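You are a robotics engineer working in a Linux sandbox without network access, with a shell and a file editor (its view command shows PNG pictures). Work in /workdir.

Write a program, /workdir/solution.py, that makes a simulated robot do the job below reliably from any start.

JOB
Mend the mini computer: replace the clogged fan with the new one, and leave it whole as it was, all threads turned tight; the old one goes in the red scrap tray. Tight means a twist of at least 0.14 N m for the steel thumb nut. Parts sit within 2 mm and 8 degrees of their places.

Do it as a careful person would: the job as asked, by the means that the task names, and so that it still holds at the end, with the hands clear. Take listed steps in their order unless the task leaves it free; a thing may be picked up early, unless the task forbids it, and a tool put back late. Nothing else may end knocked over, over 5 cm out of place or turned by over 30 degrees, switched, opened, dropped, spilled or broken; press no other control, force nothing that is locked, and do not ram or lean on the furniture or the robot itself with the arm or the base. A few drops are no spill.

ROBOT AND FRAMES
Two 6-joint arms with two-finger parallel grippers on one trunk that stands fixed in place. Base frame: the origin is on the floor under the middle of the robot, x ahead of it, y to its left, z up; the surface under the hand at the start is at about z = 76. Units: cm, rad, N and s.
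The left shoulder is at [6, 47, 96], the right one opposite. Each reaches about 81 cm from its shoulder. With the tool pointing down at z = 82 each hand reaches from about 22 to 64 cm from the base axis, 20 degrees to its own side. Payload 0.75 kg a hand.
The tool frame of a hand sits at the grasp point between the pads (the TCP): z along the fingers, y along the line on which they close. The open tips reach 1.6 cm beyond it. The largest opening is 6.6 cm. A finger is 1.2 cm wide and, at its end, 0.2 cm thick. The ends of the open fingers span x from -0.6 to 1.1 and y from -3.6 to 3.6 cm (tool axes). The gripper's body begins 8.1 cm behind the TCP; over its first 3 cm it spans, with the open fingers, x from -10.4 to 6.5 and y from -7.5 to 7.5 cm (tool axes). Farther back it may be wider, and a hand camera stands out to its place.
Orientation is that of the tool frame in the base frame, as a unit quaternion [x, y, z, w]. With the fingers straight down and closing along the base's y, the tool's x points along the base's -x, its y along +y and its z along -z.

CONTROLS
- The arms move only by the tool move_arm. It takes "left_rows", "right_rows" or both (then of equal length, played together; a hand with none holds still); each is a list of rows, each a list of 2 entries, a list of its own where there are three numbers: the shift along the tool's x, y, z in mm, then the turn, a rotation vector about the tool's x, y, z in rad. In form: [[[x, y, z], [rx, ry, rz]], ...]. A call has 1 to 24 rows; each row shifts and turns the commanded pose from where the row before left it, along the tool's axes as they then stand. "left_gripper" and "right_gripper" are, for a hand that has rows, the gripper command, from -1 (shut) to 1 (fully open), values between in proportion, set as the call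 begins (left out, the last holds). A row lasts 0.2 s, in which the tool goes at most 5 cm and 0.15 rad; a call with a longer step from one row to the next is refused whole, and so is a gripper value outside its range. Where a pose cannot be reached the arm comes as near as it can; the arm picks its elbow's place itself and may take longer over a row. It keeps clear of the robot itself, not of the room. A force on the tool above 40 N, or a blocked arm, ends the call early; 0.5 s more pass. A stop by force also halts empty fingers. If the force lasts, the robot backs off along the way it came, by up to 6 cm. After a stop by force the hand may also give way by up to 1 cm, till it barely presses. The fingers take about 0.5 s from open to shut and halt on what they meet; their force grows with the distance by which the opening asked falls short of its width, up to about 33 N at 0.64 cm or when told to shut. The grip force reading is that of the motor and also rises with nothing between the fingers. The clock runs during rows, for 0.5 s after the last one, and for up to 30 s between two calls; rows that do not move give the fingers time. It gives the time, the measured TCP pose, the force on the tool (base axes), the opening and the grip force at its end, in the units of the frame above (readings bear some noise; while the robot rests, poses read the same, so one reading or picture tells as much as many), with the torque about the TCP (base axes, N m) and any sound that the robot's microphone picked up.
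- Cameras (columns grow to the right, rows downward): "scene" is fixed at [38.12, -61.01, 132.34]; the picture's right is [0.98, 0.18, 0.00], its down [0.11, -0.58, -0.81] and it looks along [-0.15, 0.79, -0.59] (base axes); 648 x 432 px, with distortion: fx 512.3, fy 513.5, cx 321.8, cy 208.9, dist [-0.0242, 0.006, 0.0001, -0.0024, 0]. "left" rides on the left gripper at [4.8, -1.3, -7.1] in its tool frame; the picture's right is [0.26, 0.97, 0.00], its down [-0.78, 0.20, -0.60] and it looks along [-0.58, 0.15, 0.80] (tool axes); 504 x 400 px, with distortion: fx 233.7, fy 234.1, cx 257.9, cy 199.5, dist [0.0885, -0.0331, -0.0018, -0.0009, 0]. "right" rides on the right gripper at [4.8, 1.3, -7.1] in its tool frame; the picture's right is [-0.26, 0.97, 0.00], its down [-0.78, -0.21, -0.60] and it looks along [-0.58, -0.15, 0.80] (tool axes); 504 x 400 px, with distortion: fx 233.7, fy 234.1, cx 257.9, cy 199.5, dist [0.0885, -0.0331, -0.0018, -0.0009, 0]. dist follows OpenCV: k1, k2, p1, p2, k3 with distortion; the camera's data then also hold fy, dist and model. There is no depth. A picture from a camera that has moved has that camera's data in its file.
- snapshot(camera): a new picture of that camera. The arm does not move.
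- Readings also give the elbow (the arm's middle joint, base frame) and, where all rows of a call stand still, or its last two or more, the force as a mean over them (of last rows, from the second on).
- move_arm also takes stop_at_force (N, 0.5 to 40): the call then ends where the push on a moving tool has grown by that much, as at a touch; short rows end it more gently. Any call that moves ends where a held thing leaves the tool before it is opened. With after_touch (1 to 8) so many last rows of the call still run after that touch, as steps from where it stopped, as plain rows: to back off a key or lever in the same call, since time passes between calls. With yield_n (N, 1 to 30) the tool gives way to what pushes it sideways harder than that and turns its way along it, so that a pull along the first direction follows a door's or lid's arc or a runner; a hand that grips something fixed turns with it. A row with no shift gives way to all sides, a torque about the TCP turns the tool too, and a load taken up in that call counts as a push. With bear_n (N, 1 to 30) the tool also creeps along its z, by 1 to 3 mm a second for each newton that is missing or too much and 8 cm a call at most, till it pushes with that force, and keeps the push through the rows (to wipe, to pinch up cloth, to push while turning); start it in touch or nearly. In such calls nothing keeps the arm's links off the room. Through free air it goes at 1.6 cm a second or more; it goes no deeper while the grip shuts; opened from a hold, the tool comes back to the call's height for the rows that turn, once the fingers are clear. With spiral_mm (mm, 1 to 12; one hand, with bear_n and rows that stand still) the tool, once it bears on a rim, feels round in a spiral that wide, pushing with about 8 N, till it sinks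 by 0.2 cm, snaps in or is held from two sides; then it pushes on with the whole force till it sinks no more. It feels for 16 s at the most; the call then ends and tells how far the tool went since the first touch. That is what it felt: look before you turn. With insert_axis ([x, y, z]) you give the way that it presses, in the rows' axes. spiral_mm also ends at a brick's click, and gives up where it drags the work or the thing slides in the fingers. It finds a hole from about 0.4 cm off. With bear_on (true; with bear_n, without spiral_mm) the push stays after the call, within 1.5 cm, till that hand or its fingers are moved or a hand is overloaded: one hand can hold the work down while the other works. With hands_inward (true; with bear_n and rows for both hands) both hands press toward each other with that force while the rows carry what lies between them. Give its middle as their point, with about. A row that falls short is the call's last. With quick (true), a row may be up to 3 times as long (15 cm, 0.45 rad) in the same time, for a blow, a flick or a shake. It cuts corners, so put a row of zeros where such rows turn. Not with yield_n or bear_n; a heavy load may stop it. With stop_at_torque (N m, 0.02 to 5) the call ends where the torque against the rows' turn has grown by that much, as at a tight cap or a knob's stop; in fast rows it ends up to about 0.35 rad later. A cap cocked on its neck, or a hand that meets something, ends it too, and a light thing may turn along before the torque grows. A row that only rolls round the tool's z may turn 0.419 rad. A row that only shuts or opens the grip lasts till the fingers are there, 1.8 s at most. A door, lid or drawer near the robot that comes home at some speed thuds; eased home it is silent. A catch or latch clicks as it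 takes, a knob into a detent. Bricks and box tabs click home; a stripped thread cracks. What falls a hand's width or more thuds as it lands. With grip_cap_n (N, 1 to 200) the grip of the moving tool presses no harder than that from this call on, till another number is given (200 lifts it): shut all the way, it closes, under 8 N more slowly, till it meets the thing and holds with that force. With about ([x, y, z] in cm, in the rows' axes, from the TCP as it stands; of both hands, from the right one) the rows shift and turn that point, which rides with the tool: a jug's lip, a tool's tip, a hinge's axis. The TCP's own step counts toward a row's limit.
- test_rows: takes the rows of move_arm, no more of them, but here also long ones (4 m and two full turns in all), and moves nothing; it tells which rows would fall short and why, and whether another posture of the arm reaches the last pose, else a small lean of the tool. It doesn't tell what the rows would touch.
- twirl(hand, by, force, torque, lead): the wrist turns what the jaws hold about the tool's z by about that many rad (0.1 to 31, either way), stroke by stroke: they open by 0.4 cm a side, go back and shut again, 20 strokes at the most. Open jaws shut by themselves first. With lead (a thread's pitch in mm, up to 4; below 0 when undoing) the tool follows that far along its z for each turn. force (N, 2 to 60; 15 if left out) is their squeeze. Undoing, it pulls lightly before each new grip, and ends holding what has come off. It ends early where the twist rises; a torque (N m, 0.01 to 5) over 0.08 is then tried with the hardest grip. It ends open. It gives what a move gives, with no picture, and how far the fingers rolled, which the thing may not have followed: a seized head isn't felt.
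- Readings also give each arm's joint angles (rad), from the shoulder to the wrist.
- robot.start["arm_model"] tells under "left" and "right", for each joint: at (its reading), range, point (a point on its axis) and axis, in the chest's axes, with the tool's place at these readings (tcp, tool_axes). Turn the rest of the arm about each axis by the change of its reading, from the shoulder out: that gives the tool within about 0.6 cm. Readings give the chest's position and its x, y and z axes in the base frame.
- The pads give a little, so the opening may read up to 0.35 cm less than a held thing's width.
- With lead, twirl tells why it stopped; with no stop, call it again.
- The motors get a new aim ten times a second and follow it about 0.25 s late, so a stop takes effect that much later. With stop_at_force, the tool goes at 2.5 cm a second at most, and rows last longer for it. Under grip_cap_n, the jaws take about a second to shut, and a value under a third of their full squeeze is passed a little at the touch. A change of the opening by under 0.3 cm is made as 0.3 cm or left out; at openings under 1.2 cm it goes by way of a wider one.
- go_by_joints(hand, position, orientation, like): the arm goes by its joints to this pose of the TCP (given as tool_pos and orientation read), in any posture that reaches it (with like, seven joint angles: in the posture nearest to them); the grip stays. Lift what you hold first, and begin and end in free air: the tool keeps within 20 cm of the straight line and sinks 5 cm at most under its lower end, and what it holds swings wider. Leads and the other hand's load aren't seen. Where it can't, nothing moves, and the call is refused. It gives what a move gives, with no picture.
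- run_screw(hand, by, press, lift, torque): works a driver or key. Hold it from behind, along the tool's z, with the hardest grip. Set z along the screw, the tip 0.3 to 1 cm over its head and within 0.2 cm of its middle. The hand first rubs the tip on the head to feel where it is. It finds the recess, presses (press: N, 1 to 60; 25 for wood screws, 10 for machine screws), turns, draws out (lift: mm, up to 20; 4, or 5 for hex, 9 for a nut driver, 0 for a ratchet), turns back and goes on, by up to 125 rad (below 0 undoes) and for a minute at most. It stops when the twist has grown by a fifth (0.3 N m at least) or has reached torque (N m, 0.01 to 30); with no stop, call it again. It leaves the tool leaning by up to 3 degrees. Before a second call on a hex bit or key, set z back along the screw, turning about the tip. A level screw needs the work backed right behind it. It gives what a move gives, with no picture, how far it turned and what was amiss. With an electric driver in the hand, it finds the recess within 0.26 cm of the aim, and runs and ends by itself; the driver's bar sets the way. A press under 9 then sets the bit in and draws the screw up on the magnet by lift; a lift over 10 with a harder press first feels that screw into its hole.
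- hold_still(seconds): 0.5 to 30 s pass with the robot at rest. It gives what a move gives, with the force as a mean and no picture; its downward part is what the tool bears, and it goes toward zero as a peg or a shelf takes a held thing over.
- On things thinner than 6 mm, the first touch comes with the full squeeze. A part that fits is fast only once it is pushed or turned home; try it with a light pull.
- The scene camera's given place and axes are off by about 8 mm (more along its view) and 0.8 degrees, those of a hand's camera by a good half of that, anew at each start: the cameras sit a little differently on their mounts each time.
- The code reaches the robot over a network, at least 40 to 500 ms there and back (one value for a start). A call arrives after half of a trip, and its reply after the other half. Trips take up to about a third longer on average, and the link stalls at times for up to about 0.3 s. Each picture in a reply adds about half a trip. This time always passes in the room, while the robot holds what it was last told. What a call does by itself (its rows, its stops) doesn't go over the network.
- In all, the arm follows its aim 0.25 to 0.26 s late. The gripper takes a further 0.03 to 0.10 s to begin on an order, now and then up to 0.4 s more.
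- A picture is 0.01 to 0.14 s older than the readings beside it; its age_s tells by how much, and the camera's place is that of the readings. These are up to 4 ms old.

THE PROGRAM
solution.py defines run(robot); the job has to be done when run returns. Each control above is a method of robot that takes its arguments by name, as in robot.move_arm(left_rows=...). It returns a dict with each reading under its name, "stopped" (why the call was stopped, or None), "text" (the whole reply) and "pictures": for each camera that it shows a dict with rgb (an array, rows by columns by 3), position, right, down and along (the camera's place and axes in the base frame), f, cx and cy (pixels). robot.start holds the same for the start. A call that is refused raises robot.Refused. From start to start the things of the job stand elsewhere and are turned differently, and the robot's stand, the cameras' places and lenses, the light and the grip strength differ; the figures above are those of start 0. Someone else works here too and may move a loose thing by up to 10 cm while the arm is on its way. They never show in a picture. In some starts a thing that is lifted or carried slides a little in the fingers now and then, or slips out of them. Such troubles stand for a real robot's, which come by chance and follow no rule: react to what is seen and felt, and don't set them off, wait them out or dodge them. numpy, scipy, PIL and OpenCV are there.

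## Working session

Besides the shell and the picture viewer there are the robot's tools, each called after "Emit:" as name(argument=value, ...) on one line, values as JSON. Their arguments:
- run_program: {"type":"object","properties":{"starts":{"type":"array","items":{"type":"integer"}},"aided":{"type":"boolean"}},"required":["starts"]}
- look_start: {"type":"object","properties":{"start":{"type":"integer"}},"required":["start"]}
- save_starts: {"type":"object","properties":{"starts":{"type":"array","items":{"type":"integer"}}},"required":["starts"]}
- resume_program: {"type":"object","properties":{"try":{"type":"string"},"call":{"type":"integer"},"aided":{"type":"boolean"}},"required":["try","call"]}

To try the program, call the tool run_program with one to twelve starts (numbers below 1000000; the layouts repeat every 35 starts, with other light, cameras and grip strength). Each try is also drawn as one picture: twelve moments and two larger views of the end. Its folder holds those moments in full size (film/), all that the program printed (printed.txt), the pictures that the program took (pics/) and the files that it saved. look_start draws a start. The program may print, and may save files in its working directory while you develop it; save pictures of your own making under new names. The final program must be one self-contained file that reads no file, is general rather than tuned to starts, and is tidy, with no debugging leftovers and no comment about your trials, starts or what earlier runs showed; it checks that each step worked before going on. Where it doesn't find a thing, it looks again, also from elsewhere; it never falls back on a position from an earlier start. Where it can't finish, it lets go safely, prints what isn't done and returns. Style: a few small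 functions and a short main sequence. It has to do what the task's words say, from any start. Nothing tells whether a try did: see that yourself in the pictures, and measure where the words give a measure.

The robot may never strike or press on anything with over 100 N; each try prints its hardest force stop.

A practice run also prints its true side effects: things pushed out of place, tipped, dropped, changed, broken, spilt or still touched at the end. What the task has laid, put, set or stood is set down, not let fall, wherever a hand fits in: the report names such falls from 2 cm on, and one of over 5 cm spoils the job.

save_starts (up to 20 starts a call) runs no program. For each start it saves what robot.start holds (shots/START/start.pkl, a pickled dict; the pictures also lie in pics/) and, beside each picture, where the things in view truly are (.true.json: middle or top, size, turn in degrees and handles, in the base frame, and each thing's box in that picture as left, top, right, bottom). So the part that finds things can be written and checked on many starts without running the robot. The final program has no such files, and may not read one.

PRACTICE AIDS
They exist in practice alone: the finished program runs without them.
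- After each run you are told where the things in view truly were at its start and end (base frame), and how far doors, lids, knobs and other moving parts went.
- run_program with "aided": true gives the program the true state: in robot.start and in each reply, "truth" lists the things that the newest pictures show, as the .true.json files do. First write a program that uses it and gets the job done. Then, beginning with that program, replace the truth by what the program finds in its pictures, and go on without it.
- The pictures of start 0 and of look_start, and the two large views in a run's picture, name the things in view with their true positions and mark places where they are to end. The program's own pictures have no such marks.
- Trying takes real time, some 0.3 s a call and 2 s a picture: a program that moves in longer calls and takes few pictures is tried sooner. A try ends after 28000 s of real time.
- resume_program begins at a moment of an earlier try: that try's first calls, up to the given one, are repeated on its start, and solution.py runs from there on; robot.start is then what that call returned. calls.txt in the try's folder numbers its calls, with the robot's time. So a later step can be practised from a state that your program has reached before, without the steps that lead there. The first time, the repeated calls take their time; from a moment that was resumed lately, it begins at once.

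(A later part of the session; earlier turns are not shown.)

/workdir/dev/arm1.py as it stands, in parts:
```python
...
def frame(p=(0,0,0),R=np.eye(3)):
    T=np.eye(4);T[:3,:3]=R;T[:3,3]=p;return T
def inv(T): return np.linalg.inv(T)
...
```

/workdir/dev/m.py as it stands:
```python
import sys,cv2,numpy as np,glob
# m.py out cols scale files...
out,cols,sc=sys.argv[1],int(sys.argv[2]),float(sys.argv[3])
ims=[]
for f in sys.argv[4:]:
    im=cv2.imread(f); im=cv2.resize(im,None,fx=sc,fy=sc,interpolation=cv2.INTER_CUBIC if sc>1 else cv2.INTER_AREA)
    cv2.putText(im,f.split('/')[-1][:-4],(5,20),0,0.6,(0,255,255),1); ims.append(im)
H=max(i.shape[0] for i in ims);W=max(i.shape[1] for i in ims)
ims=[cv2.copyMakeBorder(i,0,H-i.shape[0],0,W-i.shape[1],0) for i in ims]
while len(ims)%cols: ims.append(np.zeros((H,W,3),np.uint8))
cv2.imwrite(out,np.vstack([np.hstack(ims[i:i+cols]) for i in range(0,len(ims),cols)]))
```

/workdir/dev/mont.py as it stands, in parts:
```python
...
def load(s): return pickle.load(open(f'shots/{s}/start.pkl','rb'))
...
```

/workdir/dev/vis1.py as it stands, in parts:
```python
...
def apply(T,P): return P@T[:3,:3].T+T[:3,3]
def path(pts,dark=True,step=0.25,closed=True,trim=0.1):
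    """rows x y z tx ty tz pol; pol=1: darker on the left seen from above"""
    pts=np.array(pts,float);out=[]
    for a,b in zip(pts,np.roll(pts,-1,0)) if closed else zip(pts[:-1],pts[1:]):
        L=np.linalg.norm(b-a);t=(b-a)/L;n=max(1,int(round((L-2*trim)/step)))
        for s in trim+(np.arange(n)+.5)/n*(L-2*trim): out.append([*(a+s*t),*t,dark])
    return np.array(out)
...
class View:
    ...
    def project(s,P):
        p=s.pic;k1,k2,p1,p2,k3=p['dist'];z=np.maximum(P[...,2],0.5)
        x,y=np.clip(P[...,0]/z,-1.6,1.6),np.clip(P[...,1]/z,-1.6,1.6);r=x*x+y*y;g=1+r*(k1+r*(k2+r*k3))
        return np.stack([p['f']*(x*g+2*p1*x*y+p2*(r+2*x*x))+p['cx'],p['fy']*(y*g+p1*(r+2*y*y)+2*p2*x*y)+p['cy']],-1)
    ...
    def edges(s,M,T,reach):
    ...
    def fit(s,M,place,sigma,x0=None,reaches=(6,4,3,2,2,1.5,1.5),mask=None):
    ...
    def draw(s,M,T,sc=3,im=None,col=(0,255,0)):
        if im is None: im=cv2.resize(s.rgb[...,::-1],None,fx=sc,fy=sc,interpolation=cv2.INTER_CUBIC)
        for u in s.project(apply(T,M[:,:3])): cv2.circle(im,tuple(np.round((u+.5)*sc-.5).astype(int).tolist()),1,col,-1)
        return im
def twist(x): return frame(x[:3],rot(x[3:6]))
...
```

View /workdir/start0/pics/000_scene.png

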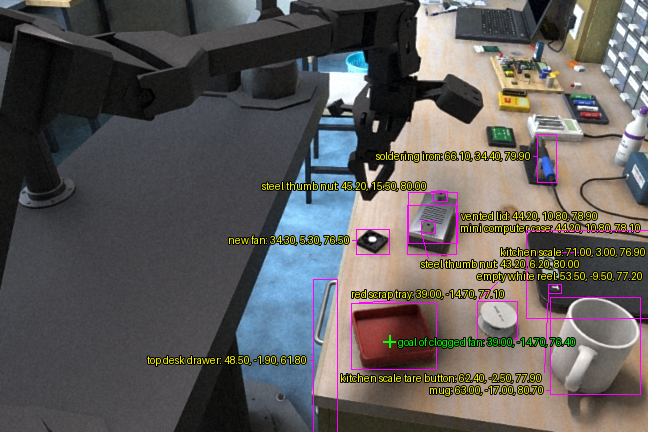

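```bash
cd /workdir; ls runs/006_start0/pics | head -60; python dev/m.py dev/o.png 3 1 runs/006_start0/pics/00[0-9]*.png | head; python -c "
import pickle
L,R=pickle.load(open('runs/006_start0/log.pkl','rb'))
import cv2,numpy as np
ims=[e['pic']['rgb'][...,::-1] for e in L[:6]]+[e['pic']['rgb'][...,::-1] for e in R[:3]]
print([e['width'] for e in L[:6]+R[:6]])
cv2.imwrite('dev/o.png',np.vstack([np.hstack(ims[i:i+3]) for i in (0,3,6)]))
"; cat shots/0/pics/000_scene.true.json | head -c 2500
```

```text
000_left.json
000_left.png
000_right.json
000_right.png
000_scene.json
000_scene.png
005_left.json
005_left.png
007_left.json
007_left.png
010_left.json
010_left.png
012_left.json
012_left.png
014_left.json
014_left.png
017_left.json
017_left.png
021_right.json
021_right.png
023_right.json
023_right.png
025_right.json
025_right.png
028_right.json
028_right.png
030_right.json
030_right.png
032_right.json
032_right.png
037_left.json
037_left.png
040_left.json
040_left.png
042_left.json
042_left.png
045_left.json
045_left.png
047_left.json
047_left.png
049_left.json
049_left.png
052_left.json
052_left.png
054_left.json
054_left.png
057_left.json
057_left.png
059_left.json
059_left.png
061_left.json
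061_left.png
064_left.json
064_left.png
066_left.json
066_left.png
069_left.json
069_left.png
071_left.json
071_left.png
[6.61, 5.28, 3.99, 2.59, 1.29, 0.0, 6.61, 5.28, 3.99, 2.59, 1.29, 0.0]
{"time_s": 0.0, "things": [{"name": "mini computer case", "centre": [44.2, 10.8, 78.1], "size": [12.2, 5.8, 4.2], "yaw": -102.0, "tilt": 0, "foot_top_z": [76.0, 80.3], "box": [407, 205, 456, 254]}, {"name": "vented lid", "centre": [44.2, 10.8, 78.9], "size": [12.2, 5.8, 0.8], "yaw": -102.0, "tilt": 0, "foot_top_z": [78.5, 79.3], "box": [408, 192, 457, 243]}, {"name": "new fan", "centre": [34.3, 5.3, 76.5], "size": [4.0, 4.0, 1.0], "yaw": 152.0, "tilt": 0, "foot_top_z": [76.0, 77.0], "box": [356, 229, 389, 254]}, {"name": "steel thumb nut", "centre": [45.2, 15.5, 80.0], "size": [2.1, 2.1, 1.3], "yaw": -102.0, "tilt": 0, "foot_top_z": [79.3, 80.6], "box": [433, 191, 447, 201]}, {"name": "steel thumb nut", "centre": [43.2, 6.2, 80.0], "size": [2.1, 2.1, 1.3], "yaw": -102.0, "tilt": 0, "foot_top_z": [79.3, 80.6], "box": [421, 221, 435, 233]}, {"name": "clogged fan", "centre": [44.2, 10.8, 77.9], "size": [4.0, 4.0, 1.0], "yaw": -102.0, "tilt": 0, "foot_top_z": [77.4, 78.4]}, {"name": "red scrap tray", "top": [39.0, -14.7, 76.4], "size": [7.6, 9.0], "yaw": -72.0}, {"name": "red scrap tray", "centre": [39.0, -14.7, 77.1], "size": [8.5, 10.0, 2.2], "yaw": -72.0, "tilt": 0, "foot_top_z": [76.0, 78.2], "box": [351, 303, 436, 369]}, {"name": "empty white reel", "centre": [53.5, -9.5, 77.2], "size": [5.0, 5.0, 2.4], "yaw": -70.0, "tilt": 0, "foot_top_z": [76.0, 78.4], "box": [477, 301, 517, 339]}, {"name": "kitchen scale tare button", "centre": [62.4, -2.5, 77.9], "handles": [[62.4, -2.5, 78.1]], "moves": "slides", "axis": [0.0, 0.0, -1.0], "now": -0.0, "shut_open": [0.0, 0.2], "box": [548, 284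, 561, 293]}, {"name": "mug", "centre": [63.0, -17.0, 80.7], "size": [11.6, 7.8, 9.5], "yaw": -120.0, "tilt": 0, "foot_top_z": [76.0, 85.5], "handles": [[60.3, -21.7, 81.5]], "box": [550, 297, 640, 394]}, {"name": "top desk drawer", "centre": [48.5, -1.9, 61.8], "handles": [[27.0, -2.0, 66.0]], "moves": "slides", "axis": [-1.0, 0.0, 0.0], "now": 0.0, "shut_open": [0.0, 36.0], "box": [313, 279, 337, 436]}, {"name": "soldering iron", "centre": [66.1, 34.4, 79.9], "size": [17.3, 1.8, 1.8], "yaw": -90.0, "tilt": 7, "foot_top_z": [78.9, 80.9], "box": [537, 134, 556, 182]}, {"name": "kitchen scale", "centre": [71.0, 3.0, 76.9], "size": [17.0, 22.0, 1.8], "yaw": -90.0, "tilt": 0, "foot_top_z": [76.0, 77.8], "box": [526, 230, 655, 318]}]}
```

View /workdir/dev/o.png

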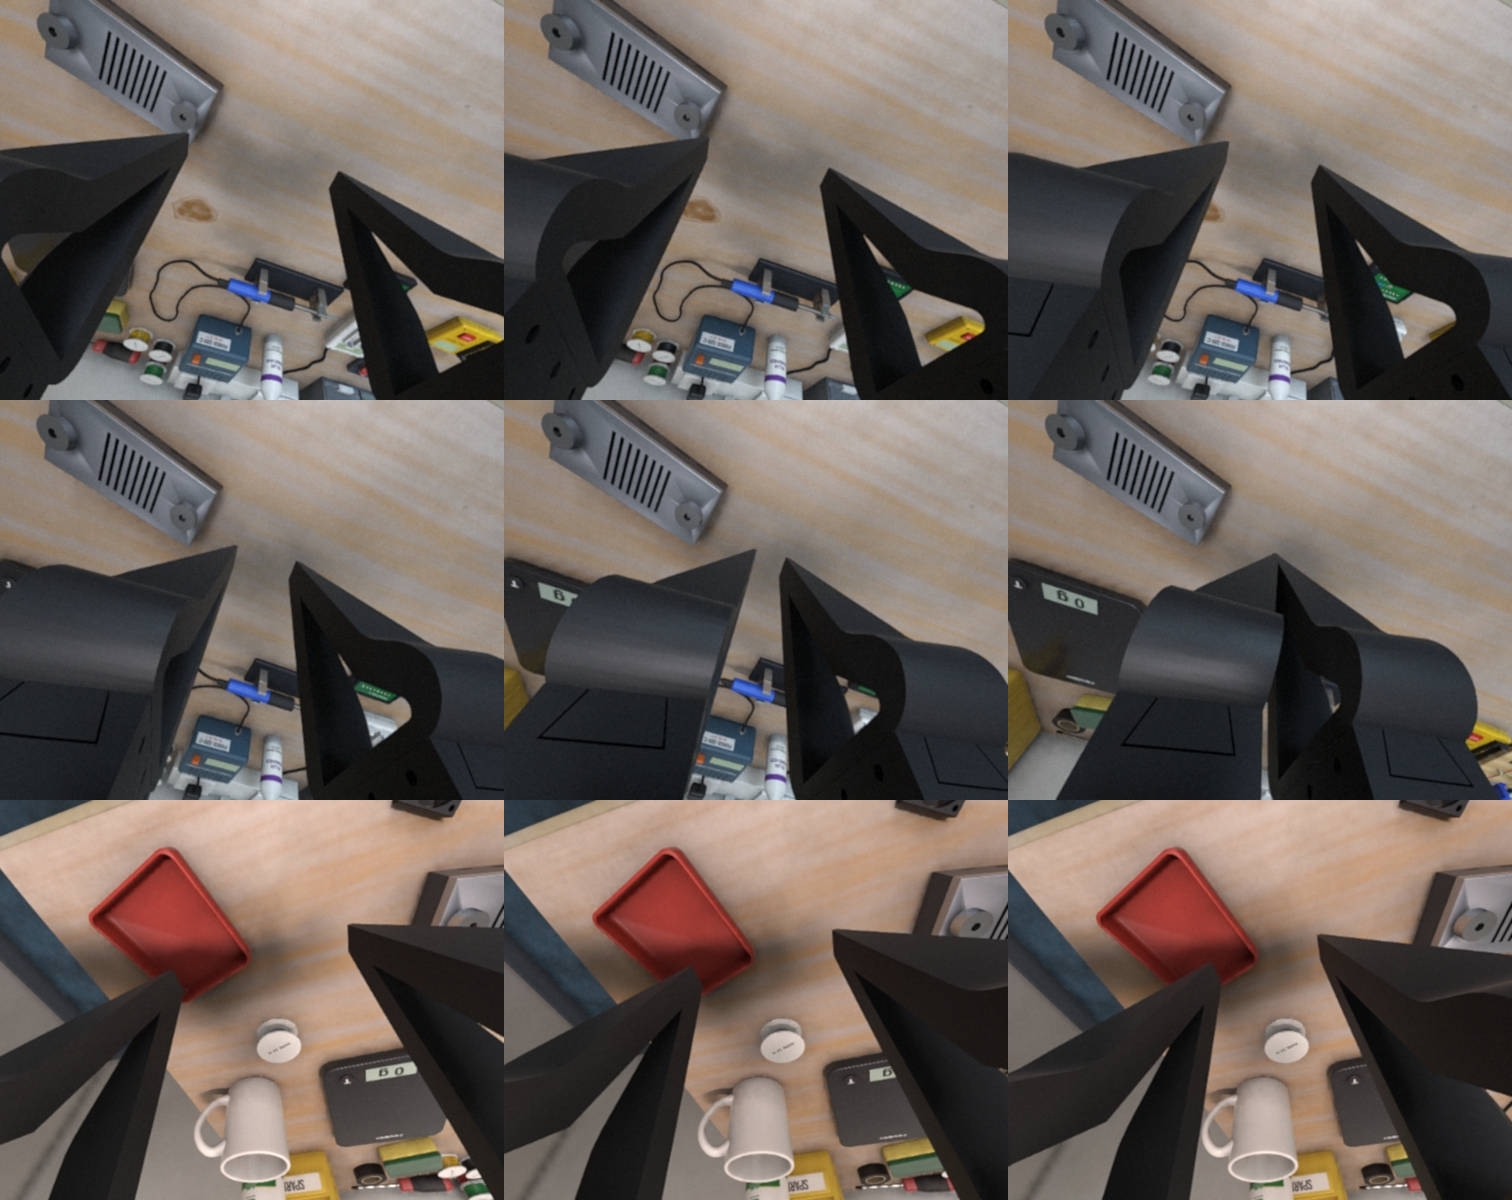

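```bash
cd /workdir; python -c "
import pickle
import cv2,numpy as np
L,R=pickle.load(open('runs/006_start4/log.pkl','rb'))
def z(e):
    im=e['pic']['rgb'][100:280,120:400,::-1].astype(np.float32)
    im=(255*(im/255)**0.5).astype(np.uint8)
    return cv2.resize(im,None,fx=2.8,fy=2.8,interpolation=cv2.INTER_CUBIC)
ims=[z(e) for e in [L[0],L[3],L[5],R[0],R[3],R[5]]]
cv2.imwrite('dev/o.png',np.hstack([np.vstack(ims[i:i+3]) for i in (0,3)]))
"
```

```text
(no output)
```

View /workdir/dev/o.png

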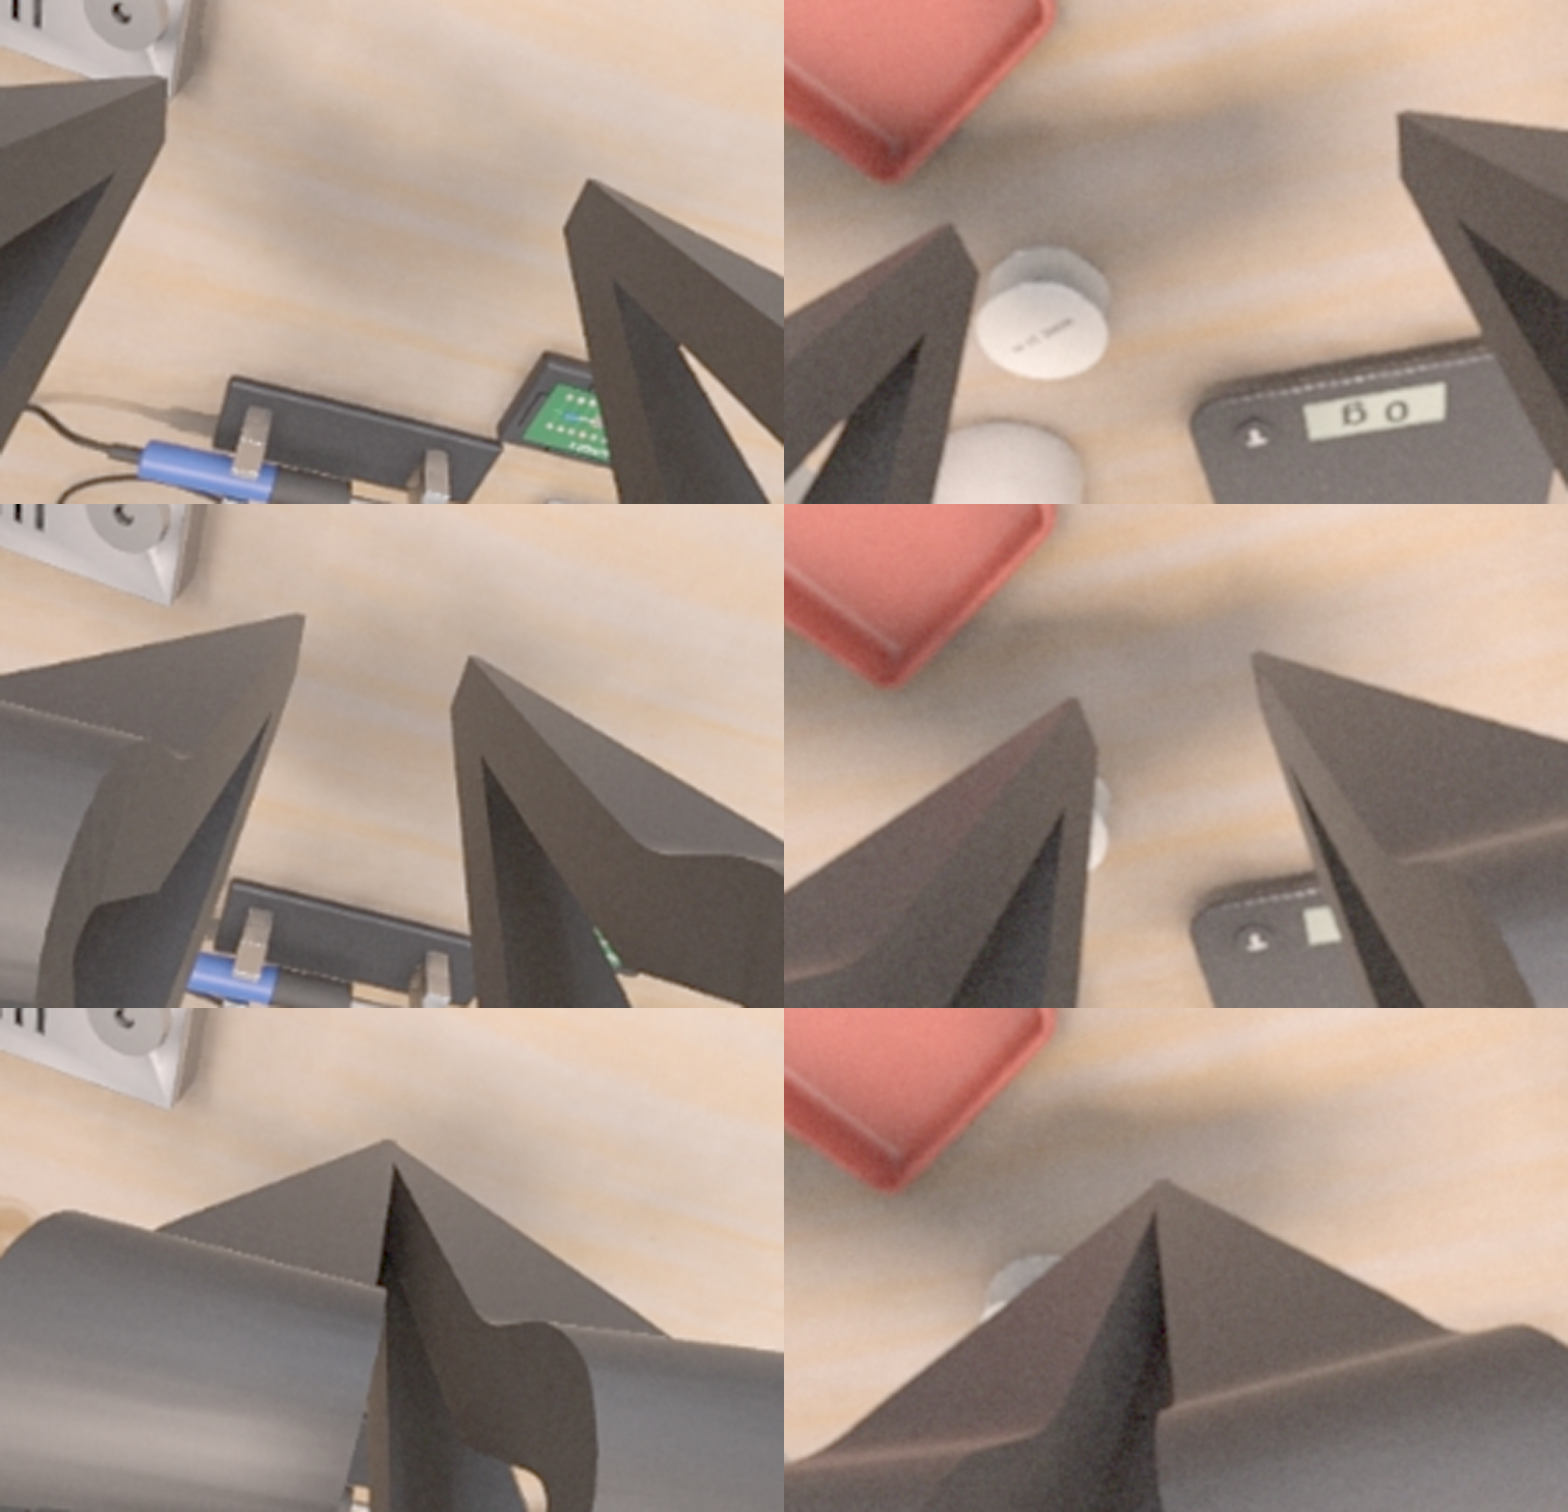

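```bash
cd /workdir; cat > dev/f1.py <<'E'
import sys;sys.path.insert(0,'dev')
from vis1 import *
import types
from scipy.optimize import least_squares
from scipy.spatial.transform import Rotation as Ro
# nominal mounts
for side in('left','right'):
    ms=[]
    for st in range(35):
        s=pickle.load(open(f'shots/{st}/start.pkl','rb'))
        T=frame(s[side+'_tool_pos'],Ro.from_quat(s[side+'_orientation']).as_matrix())
        m=inv(T)@View(s['pictures'][side]).read
        ms.append(np.r_[m[:3,3],m[:3,:3].T.ravel(),s['pictures'][side]['f'],s['pictures'][side]['cx'],s['pictures'][side]['cy']])
    np.set_printoptions(precision=4)
    print(side,np.mean(ms,0),'\n',np.std(ms,0))
print({k:v for k,v in s['pictures']['left'].items() if k!='rgb'})
L,R=pickle.load(open('runs/006_start4/log.pkl','rb'))
v=View(L[0]['pic']);r=L[0]['r']
T=frame(r['left_tool_pos'],Ro.from_quat(r['left_orientation']).as_matrix());M=inv(T)@v.read
def px(x,y): return np.array([(x+.5)/2.8-.5+120,(y%504+.5)/2.8-.5+100])
obs=[(6.61,-1,px(167,80),px(164,142),px(0,90),px(0,455)),(6.61,1,px(589,180),px(565,230),px(784,275),px(620,503)),
(2.59,-1,px(304,614),px(297,675),px(0,678),px(180,1007)),(2.59,1,px(470,657),px(451,708),px(784,843),px(473,1007))]
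def res(x):
    C=inv(M@twist(x[:6]));r=[]
    for w,s,a,b,o,i in obs:
        P=lambda p:v.project(apply(C,np.array([p[0],s*(w/2+p[1]),p[2]])))
        A=np.array([x[6],0,1.6]);B=np.array([x[7],0,1.6])
        r+=[*(P(A)-a),*(P(B)-b)]
        for p0,d,u in((A+[0,x[12],0],np.array([x[8],x[9],-1]),o),(B,np.array([x[10],x[11],-1]),i)):
            c=np.array([P(p0+d*t) for t in np.linspace(0,7,700)]);k=np.argmin(np.linalg.norm(c-u,axis=1)[:-1]);t=c[k+1]-c[k];t/=np.linalg.norm(t)
            r.append(t[0]*(u-c[k])[1]-t[1]*(u-c[k])[0])
    return np.r_[r,x[:3]/.4,x[3:6]/.01,(x[12]-.1)/.1]
o=least_squares(res,[0]*6+[.6,-.6,.1,.3,-.1,0,.1]);print(o.x,o.fun)
E
python dev/f1.py
```

```text
left [  4.8175  -1.2661  -7.0977   0.2561   0.9666  -0.0004  -0.7758   0.2053  -0.5967  -0.5767   0.1531   0.8025 233.7    257.9    199.5   ] 
 [0.0499 0.0528 0.0356 0.0009 0.0003 0.0014 0.0008 0.001  0.001  0.0011 0.0012 0.0008 0.     0.     0.    ]
right [  4.7994   1.2785  -7.0157  -0.2564   0.9666   0.0004  -0.7757  -0.2056  -0.5966  -0.5766  -0.1533   0.8025 233.7    257.9    199.5   ] 
 [0.0179 0.0157 0.0203 0.0009 0.0003 0.001  0.0008 0.0009 0.001  0.001  0.0011 0.0008 0.     0.     0.    ]
{'position': array([ 30.4 ,  21.38, 110.84]), 'right': array([-0.2567,  0.9664,  0.0084]), 'down': array([0.7805, 0.2022, 0.5915]), 'along': array([ 0.5701,  0.1584, -0.8062]), 'f': 233.7, 'cx': 257.9, 'cy': 199.5, 'fy': 234.1, 'dist': array([ 0.0885, -0.0331, -0.0018, -0.0009,  0.    ]), 'model': 'radial', 'age_s': 0.109}
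[ 0.1101  0.4415 -0.5439 -0.003  -0.0056  0.014   0.7329 -0.245   0.2094  0.4192 -0.3661  0.095   0.0878] [-0.1691 -0.2377  0.0243 -0.3258 -0.594  -0.3459  0.3944 -0.2943  0.0098 -0.1029 -0.7151 -0.5058  0.6042  1.1883 -0.5809 -0.0691  0.1616  0.3254  0.0257 -0.3526  0.033   0.4252  0.2676  0.4024
  0.2753  1.1037 -1.3597 -0.2966 -0.5591  1.4021 -0.1219]
```

```bash
cd /workdir; cat > dev/f2.py <<'E'
import sys;sys.path.insert(0,'dev')
from vis1 import *
import types
from scipy.optimize import least_squares
from scipy.spatial.transform import Rotation as Ro
np.set_printoptions(precision=3)
def nominal(side):
    s=1 if side=='left' else -1
    R=np.array([[.2562*s,.9666,0],[-.7758,.2055*s,-.5966],[-.5767,.1532*s,.8025]]).T
    return frame([4.8,-1.27*s,-7.06],Ro.from_matrix(R).as_matrix())
def fingers(w,g):
    xa,xb,t,ox,oy,ix,iy,y0,zb=g;out=[]
    for s in(-1,1):
        P=lambda p:(p[0],s*(w/2+y0+p[1]),p[2])
        A=np.array([xa,t,1.6]);B=np.array([xb,0,zb]);
        def seg(a,b,n):
            a,b=np.array(P(a)),np.array(P(b));d=(b-a)/np.linalg.norm(b-a)
            return np.array([[*(a+(b-a)*u),*d,-s] for u in (np.arange(n)+.5)/n])
        out+=[seg(A+np.array([ox,oy,-1])*3.,A+np.array([ox,oy,-1])*.15,14)]
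        out+=[seg([xa-.1,0,1.6],[xb+.1,0,zb],5)]
        out+=[seg(B+np.array([ix,iy,-1])*.15,B+np.array([ix,iy,-1])*3.5,14)]
    return np.vstack(out)
g0=np.array([.73,-.245,.09,.209,.419,-.366,.095,0,1.6])
if __name__=='__main__':
    groups=[]
    for st in range(35):
        s=pickle.load(open(f'shots/{st}/start.pkl','rb'))
        for k,side in enumerate(('left','right')):
            pics=[(s['pictures'][side],s[side+'_grip_width'])]
            if st in(0,4,18,26):
                lg=pickle.load(open(f'runs/006_start{st}/log.pkl','rb'))[k]
                pics+=[(e['pic'],e['width']) for e in lg[:4]]
            groups.append((st,side,[(View(p),w) for p,w in pics]))
    X=[]
    ims=[]
    for st,side,vs in groups:
        v,w=vs[0];M=fingers(w,g0);N=nominal(side)
        best=None
        for x0 in [np.r_[a,b,0,0,0,0] for a in(-.5,0,.5) for b in(-.5,0,.5)]:
            r=v.fit(M,lambda x:inv(N@twist(x)),[.4,.4,.4,.012,.012,.012],x0,reaches=(14,10,6,4,3,2,2))
            if best is None or r[1]>best[1]: best=r
        X.append(best[0]);print(st,side[0],best[0],round(best[1],2),end=' | ' if side=='left' else '\n')
        if st<3: ims.append(v.draw(M,inv(N@twist(best[0])),2)[200:700,100:900])
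    cv2.imwrite('dev/o.png',np.vstack([np.hstack(ims[i:i+2]) for i in(0,2,4)]))
    print(np.mean(X[::2],0),np.mean(X[1::2],0),np.std(X,0))
    pickle.dump(X,open('dev/X.pkl','wb'))
E
python dev/f2.py
```

```text
0 l [ 0.291  0.489  0.168 -0.004  0.003 -0.001] 0.1 | 0 r [-0.231 -0.134 -0.05   0.001 -0.002 -0.001] 0.07
1 l [ 0.581  0.541 -0.095 -0.004  0.006 -0.003] 0.16 | 1 r [-0.383  0.593  0.07  -0.005 -0.004  0.003] 0.12
2 l [ 0.298  0.312  0.114 -0.002  0.003 -0.   ] 0.12 | 2 r [-0.298  0.023  0.044 -0.    -0.003 -0.001] 0.12
3 l [ 0.44   0.078  0.088 -0.     0.004 -0.002] 0.13 | 3 r [-0.385 -0.53  -0.149  0.004 -0.004  0.001] 0.09
4 l [ 0.423  0.362  0.115 -0.003  0.004 -0.001] 0.08 | 4 r [-0.389  0.407  0.218 -0.003 -0.004  0.002] 0.14
5 l [ 0.048  0.316  0.019 -0.003  0.001  0.   ] 0.16 | 5 r [ 0.557  0.28   0.077 -0.002  0.005 -0.001] 0.12
6 l [-0.129  0.197 -0.257 -0.001 -0.001 -0.   ] 0.12 | 6 r [-0.428  0.067 -0.045 -0.001 -0.004  0.001] 0.12
7 l [ 0.404 -0.339 -0.197  0.002  0.003  0.001] 0.11 | 7 r [ 0.433 -0.033 -0.163  0.     0.004 -0.002] 0.11
8 l [-0.388 -0.002  0.091  0.    -0.004 -0.001] 0.12 | 8 r [ 0.14   0.404  0.139 -0.004  0.001  0.001] 0.11
9 l [ 0.149  0.162  0.072 -0.002  0.001 -0.   ] 0.15 | 9 r [ 0.272 -0.088 -0.063  0.001  0.002 -0.   ] 0.07
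10 l [-0.773  0.392  0.015 -0.003 -0.006  0.   ] 0.14 | 10 r [ 0.33  -0.074  0.027  0.001  0.003 -0.001] 0.12
11 l [ 0.449  0.453  0.175 -0.004  0.004  0.001] 0.12 | 11 r [ 0.05   0.505  0.176 -0.003  0.     0.002] 0.14
12 l [ 0.147  0.267  0.027 -0.001  0.002 -0.003] 0.07 | 12 r [-0.349 -0.518 -0.059  0.004 -0.003 -0.001] 0.12
13 l [-0.061 -0.085  0.006  0.001 -0.001  0.001] 0.08 | 13 r [ 0.382 -0.242 -0.147  0.002  0.003 -0.001] 0.05
14 l [ 0.333 -0.594 -0.047  0.004  0.003 -0.003] 0.13 | 14 r [ 0.321  0.524  0.135 -0.004  0.003  0.   ] 0.08
15 l [-0.407  0.251  0.041 -0.002 -0.004  0.001] 0.09 | 15 r [ 0.401  0.399  0.128 -0.002  0.004  0.   ] 0.12
16 l [ 0.081 -0.453 -0.314  0.003  0.001 -0.001] 0.16 | 16 r [-0.087 -0.079  0.025  0.001 -0.    -0.001] 0.1
17 l [ 0.256 -0.761 -0.373  0.006  0.003 -0.   ] 0.19 | 17 r [-0.378  0.335  0.227 -0.002 -0.004  0.002] 0.08
18 l [-0.025 -0.464 -0.342  0.004 -0.     0.001] 0.12 | 18 r [ 0.406  0.133 -0.009 -0.001  0.003 -0.001] 0.09
19 l [-0.015 -0.2   -0.139  0.001 -0.     0.001] 0.09 | 19 r [-0.297  0.478  0.13  -0.004 -0.003  0.001] 0.07
20 l [-0.389  0.701  0.196 -0.006 -0.003 -0.001] 0.24 | 20 r [ 0.052 -0.136 -0.056  0.001  0.001 -0.   ] 0.06
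21 l [-0.182  0.448  0.203 -0.004 -0.001 -0.002] 0.2 | 21 r [ 0.425  0.346  0.138 -0.003  0.004 -0.001] 0.05
22 l [ 0.353  0.168  0.004 -0.001  0.004 -0.002] 0.11 | 22 r [ 0.64   0.388 -0.034 -0.003  0.005  0.003] 0.16
23 l [ 0.06   0.402  0.217 -0.003  0.001  0.001] 0.08 | 23 r [-0.101 -0.657 -0.239  0.005 -0.001  0.002] 0.07
24 l [ 0.537 -0.089 -0.005 -0.     0.005  0.   ] 0.11 | 24 r [-0.002 -0.41  -0.325  0.003 -0.     0.002] 0.13
25 l [-0.221 -0.456 -0.452  0.003 -0.002 -0.001] 0.13 | 25 r [ 0.439  0.242  0.016 -0.002  0.004 -0.   ] 0.1
26 l [-0.528 -0.454 -0.152  0.003 -0.004  0.001] 0.11 | 26 r [ 0.062 -0.486 -0.141  0.003  0.001 -0.001] 0.09
27 l [-0.483  0.194  0.213 -0.002 -0.004  0.002] 0.15 | 27 r [-0.379  0.112 -0.04  -0.    -0.004  0.   ] 0.16
28 l [ 0.476  0.448  0.175 -0.003  0.005 -0.002] 0.11 | 28 r [ 0.46   0.14   0.    -0.001  0.004  0.   ] 0.13
29 l [ 0.589 -0.565 -0.25   0.004  0.005 -0.003] 0.08 | 29 r [-0.32   0.526  0.204 -0.005 -0.003 -0.001] 0.11
30 l [-0.002 -0.528 -0.263  0.004 -0.001  0.   ] 0.1 | 30 r [ 0.244  0.285  0.038 -0.002  0.002  0.001] 0.09
31 l [-0.225  0.701  0.293 -0.004 -0.001 -0.004] 0.09 | 31 r [ 0.452  0.475  0.076 -0.003  0.004  0.002] 0.07
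32 l [ 0.261 -0.481 -0.311  0.004  0.002 -0.003] 0.1 | 32 r [-0.151  0.649  0.179 -0.005 -0.002  0.   ] 0.14
33 l [ 0.518  0.189  0.151 -0.001  0.005  0.   ] 0.14 | 33 r [-0.396  0.368  0.175 -0.003 -0.004  0.001] 0.1
34 l [ 0.595  0.501  0.16  -0.005  0.006 -0.002] 0.1 | 34 r [-0.185  0.27   0.044 -0.002 -0.002  0.001] 0.1
[ 0.099  0.06  -0.019 -0.001  0.001 -0.001] [ 0.037  0.13   0.021 -0.001  0.     0.   ] [0.353 0.384 0.169 0.003 0.003 0.001]
```

View /workdir/dev/o.png

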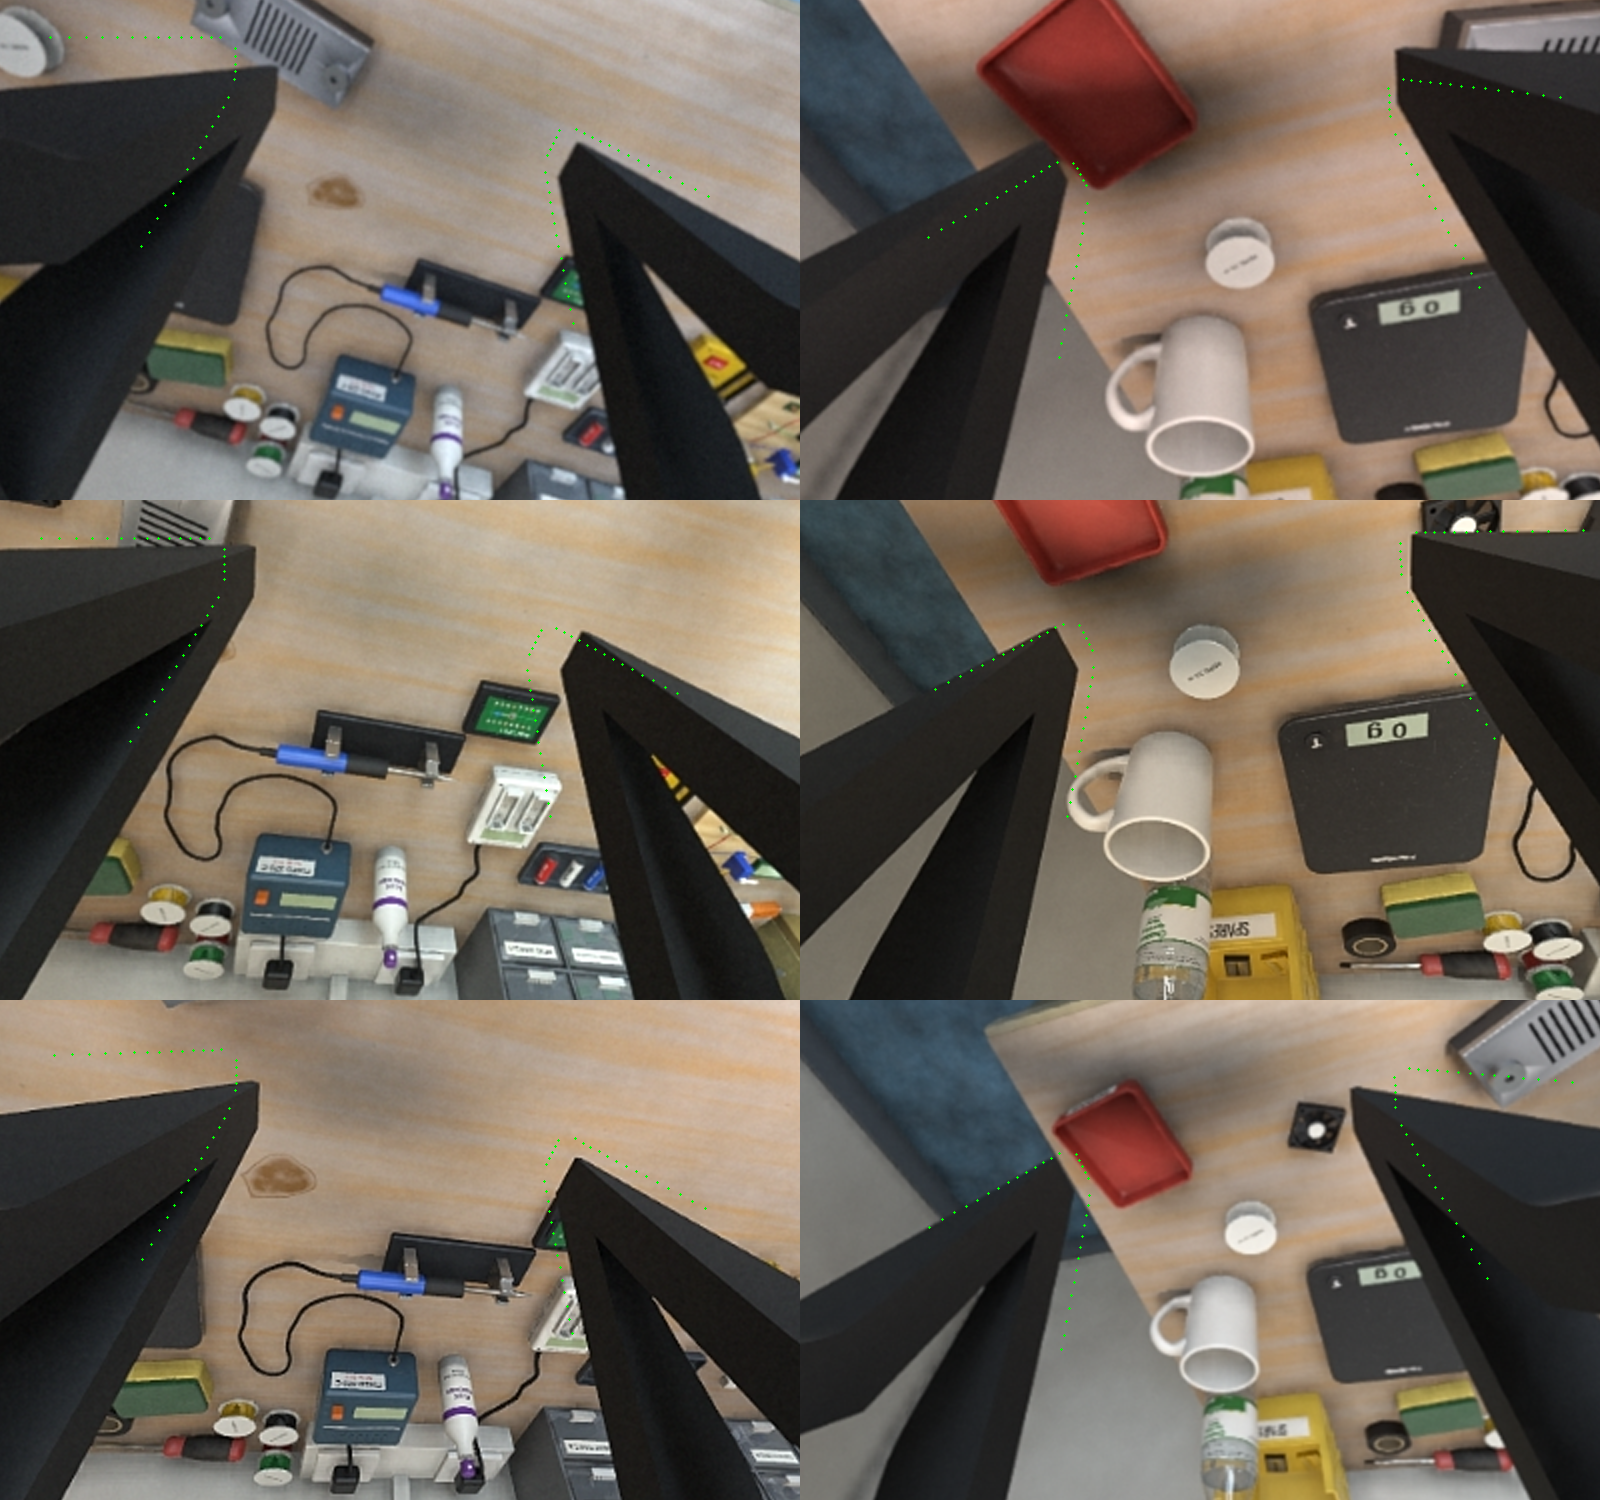

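```bash
cd /workdir; sed -i 's/\*d,-s\]/*d,s]/' dev/f2.py; python dev/f2.py | sed -n '1,12p;36p'
```

```text
0 l [-0.219  0.22  -0.59  -0.002  0.    -0.005] 0.88 | 0 r [-0.005  0.132  0.821 -0.    -0.004  0.004] 0.85
1 l [-0.067  0.377  0.205 -0.     0.002 -0.004] 0.91 | 1 r [-0.291  0.309  0.885 -0.004  0.001  0.005] 0.84
2 l [-0.032 -0.162 -0.119 -0.001 -0.     0.005] 0.93 | 2 r [ 0.296 -0.125 -0.756 -0.002 -0.    -0.005] 0.91
3 l [-0.363  0.268  0.582 -0.001 -0.002 -0.005] 0.88 | 3 r [ 0.183  0.399  0.333 -0.004  0.    -0.   ] 0.88
4 l [ 0.09   0.455 -0.628 -0.007  0.002  0.011] 0.95 | 4 r [-0.006 -0.17   0.013  0.001 -0.003  0.004] 0.95
5 l [-0.015  0.083  0.445 -0.003  0.004 -0.005] 0.94 | 5 r [ 0.137 -0.018 -0.443 -0.001 -0.001 -0.001] 0.92
6 l [-0.183 -0.019  0.142 -0.     0.002 -0.004] 0.87 | 6 r [-0.062 -0.045  0.221  0.    -0.001 -0.   ] 0.88
7 l [-0.334  0.639  0.118 -0.005 -0.002  0.005] 0.35 | 7 r [-0.126 -0.317  0.183  0.001 -0.003 -0.001] 0.89
8 l [-0.032  0.109 -0.761  0.001  0.002 -0.007] 0.92 | 8 r [-0.177  0.293 -0.256 -0.003 -0.004  0.002] 0.89
9 l [-0.172  0.045 -0.241 -0.005  0.    -0.   ] 0.94 | 9 r [-0.03   0.216  1.271  0.001 -0.004  0.009] 0.83
10 l [-0.137 -0.262 -0.642  0.002  0.001 -0.005] 0.9 | 10 r [-0.173 -0.26  -0.129  0.003 -0.004  0.009] 0.94
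11 l [-0.219 -0.086 -0.418 -0.     0.     0.004] 0.87 | 11 r [ 0.488  0.18   0.195 -0.002  0.002 -0.001] 0.88
[-0.04   0.18   0.088 -0.001  0.002 -0.001] [-0.025  0.112  0.22  -0.001 -0.002  0.002] [0.211 0.262 0.453 0.003 0.003 0.005]
```

```bash
cd /workdir; cat > dev/f3.py <<'E'
import sys;sys.path.insert(0,'dev')
from f2 import *
X=np.array(pickle.load(open('dev/X.pkl','rb')))
groups=[]
for st in range(35):
    s=pickle.load(open(f'shots/{st}/start.pkl','rb'))
    for k,side in enumerate(('left','right')):
        pics=[(s['pictures'][side],s[side+'_grip_width'])]
        if st in(0,4,18,26):
            lg=pickle.load(open(f'runs/006_start{st}/log.pkl','rb'))[k]
            pics+=[(e['pic'],e['width']) for e in lg[:5]]
        groups.append((st,side,[(View(p),w) for p,w in pics]))
g=g0.copy();sig=np.array([.25,.25,.45,.008,.008,.008])
for it in range(8):
    reach=3 if it<3 else 2
    H=np.zeros((9,9));b=np.zeros(9);back=[];rr=[];sc=[]
    for (st,side,vs),x in zip(groups,X):
        N=nominal(side);Js=[];Gs=[];rs=[];ws=[]
        for v,w in vs:
            M=fingers(w,g);uv,n,off,wt=v.edges(M,inv(N@twist(x)),reach)
            f=lambda x,g:((v.project(apply(inv(N@twist(x)),fingers(w,g)[:,:3]))-uv)*n).sum(1)/1e-4
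            Js.append(np.stack([f(x+e*1e-4,g) for e in np.eye(6)],1));Gs.append(np.stack([f(x,g+e*1e-4) for e in np.eye(9)],1));rs.append(off);ws.append(wt/(1+(off/.7)**2)**2/0.5**2)
        J,G,r,W=np.vstack(Js),np.vstack(Gs),np.hstack(rs),np.hstack(ws)
        sc.append(np.mean(W)*.25)
        if sc[-1]<.5: W=W*0
        A=np.linalg.inv(J.T@(J*W[:,None])+np.diag(sig**-2));B=J.T@(G*W[:,None]);c=J.T@(W*r)-x/sig**2
        H+=G.T@(G*W[:,None])-B.T@A@B;b+=G.T@(W*r)-B.T@A@c;back.append((A,B,c));rr.append(r[W>1])
    d=np.linalg.solve(H+np.eye(9),b);g+=d
    for i,(A,B,c) in enumerate(back): X[i]+=A@(c-B@d)
    print(g,np.std(np.hstack(rr)),np.sort(sc)[:5])
print('sd',np.sqrt(np.diag(np.linalg.inv(H))))
print(np.mean(X[::2],0),np.mean(X[1::2],0),np.std(X,0))
for st in(0,4,18,26): print(st,X[2*st],X[2*st+1],np.sqrt(np.diag(back[2*st][0])))
pickle.dump((g,X),open('dev/X2.pkl','wb'))
E
python dev/f3.py; python dev/a5.py | cut -c1-140
```

```text
[ 0.874 -0.101  0.213  0.205  0.42  -0.361  0.098 -0.     1.603] 0.22826487244680352 [0.18  0.316 0.361 0.52  0.532]
[ 0.874 -0.105  0.217  0.202  0.428 -0.362  0.1   -0.     1.604] 0.16102874809527787 [0.041 0.048 0.066 0.588 0.678]
[ 0.874 -0.106  0.218  0.202  0.429 -0.362  0.1   -0.     1.604] 0.15261591840394675 [0.036 0.051 0.07  0.62  0.692]
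[ 0.874 -0.106  0.218  0.201  0.43  -0.362  0.1   -0.     1.604] 0.15240357362556045 [0.036 0.042 0.072 0.63  0.695]
[ 0.874 -0.106  0.218  0.202  0.43  -0.362  0.1   -0.     1.604] 0.1515187960858133 [0.036 0.043 0.072 0.631 0.695]
[ 0.874 -0.106  0.218  0.201  0.43  -0.362  0.1   -0.     1.604] 0.1515852853075444 [0.038 0.043 0.068 0.624 0.696]
[ 0.874 -0.106  0.218  0.202  0.43  -0.362  0.1   -0.     1.604] 0.1513302610373773 [0.036 0.043 0.07  0.62  0.694]
[ 0.874 -0.106  0.218  0.201  0.43  -0.362  0.1   -0.     1.605] 0.1513715008150183 [0.037 0.042 0.069 0.623 0.696]
sd [0.036 0.036 0.011 0.002 0.005 0.003 0.001 0.002 0.007]
[-0.025  0.023  0.009 -0.001  0.003  0.001] [-0.065 -0.043  0.137 -0.    -0.003  0.001] [0.194 0.252 0.462 0.004 0.005 0.005]
0 [-0.119  0.09  -0.667 -0.001 -0.005 -0.003] [ 0.001 -0.006  0.771  0.002 -0.009  0.001] [0.017 0.014 0.008 0.002 0.002 0.001]
4 [ 0.139  0.316 -0.729 -0.007  0.002  0.014] [-0.033 -0.334 -0.07  -0.    -0.005  0.002] [0.017 0.014 0.008 0.002 0.002 0.001]
18 [ 0.176 -0.037  0.18   0.004  0.003  0.004] [-0.017 -0.264 -0.284 -0.004  0.002  0.003] [0.014 0.012 0.007 0.001 0.001 0.   ]
26 [0. 0. 0. 0. 0. 0.] [-0.438  0.071  0.011  0.009 -0.008 -0.005] [0.25  0.25  0.45  0.008 0.008 0.008]
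start 0 mount [ 4.79 -1.19 -7.09] [0.03 0.04 0.04]
0 x [-16. -43.  59.  81. -68.  71.] mount mm [ 2.53 -3.08 -1.  ] [ 0.02 -0.22 -0.  ] [0. 0. 0.] rms [0.54 0.54 0.64 0.31 0.68 0.23] max [1.3
1 x [-41. -55.  36. -91.  17. 115.] mount mm [ 2.42 -3.2  -3.66] [-0.03 -0.18  0.06] [0. 0. 0.] rms [0.48 0.35 0.59 0.28 0.68 0.26] max [1.3
2 x [-24.  15. -22.  81. -45.  64.] mount mm [ 2.41 -3.19 -4.08] [-0.02 -0.17 -0.04] [-1.3   0.58  0.37] rms [0.41 0.34 0.59 0.3  0.69 0.23]
start 4 mount [ 4.84 -1.24 -7.1 ] [0.05 0.04 0.04]
0 x [-15. -35.  40.  42. -35.  23.] mount mm [ 1.11  0.32 -2.7 ] [-0.95 -0.26  0.  ] [0. 0. 0.] rms [0.41 0.45 0.56 0.45 0.92 0.19] max [0.8
1 x [-20.  14.  40. -49.   4.  58.] mount mm [ 1.08  0.28 -4.87] [-0.97 -0.24  0.08] [0. 0. 0.] rms [0.37 0.44 0.56 0.42 0.94 0.21] max [0.6
2 x [-19. -17.  12.  42. -26.  20.] mount mm [ 1.08  0.3  -4.79] [-0.96 -0.24 -0.01] [-0.53  0.23 -0.07] rms [0.4  0.44 0.55 0.44 0.93 0.19]
start 18 mount [ 4.88 -1.26 -7.16] [0.04 0.04 0.04]
0 x [ 36.  -3.   3. -89. -16.  49.] mount mm [-1.17  1.66  4.91] [-0.49  0.19  0.  ] [0. 0. 0.] rms [0.42 0.43 0.51 0.44 0.43 0.17] max [1.0
1 x [ 12. -35. -68.  48. -72. -14.] mount mm [-1.13  1.72 -3.11] [-0.49  0.18 -0.01] [0. 0. 0.] rms [0.39 0.42 0.51 0.43 0.47 0.33] max [0.8
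2 x [ 33. -17.  15. -89. -13.  45.] mount mm [-1.13  1.7  -3.16] [-0.48  0.17 -0.03] [ 0.11 -0.28 -1.24] rms [0.4  0.43 0.5  0.45 0.43 0.17]
start 26 mount [ 4.88 -1.25 -7.09] [0.02 0.03 0.03]
0 x [ 32.  -5.   9. -92. -17. -22.] mount mm [-3.64  6.9  11.04] [-0.66 -0.14  0.  ] [0. 0. 0.] rms [1.33 1.26 0.43 0.91 0.57 0.23] max [5.0
1 x [  29.    7. -123.   47.  -69.  -97.] mount mm [-3.72  6.94 -1.72] [-0.66 -0.09 -0.03] [0. 0. 0.] rms [1.34 1.25 0.43 0.9  0.63 0.34] ma
2 x [ 12.   2.  -8. -92.  -8. -42.] mount mm [-3.73  6.92 -4.36] [-0.66 -0.12  0.02] [-0.78 -0.31 -1.7 ] rms [1.34 1.23 0.43 0.91 0.58 0.23]
```

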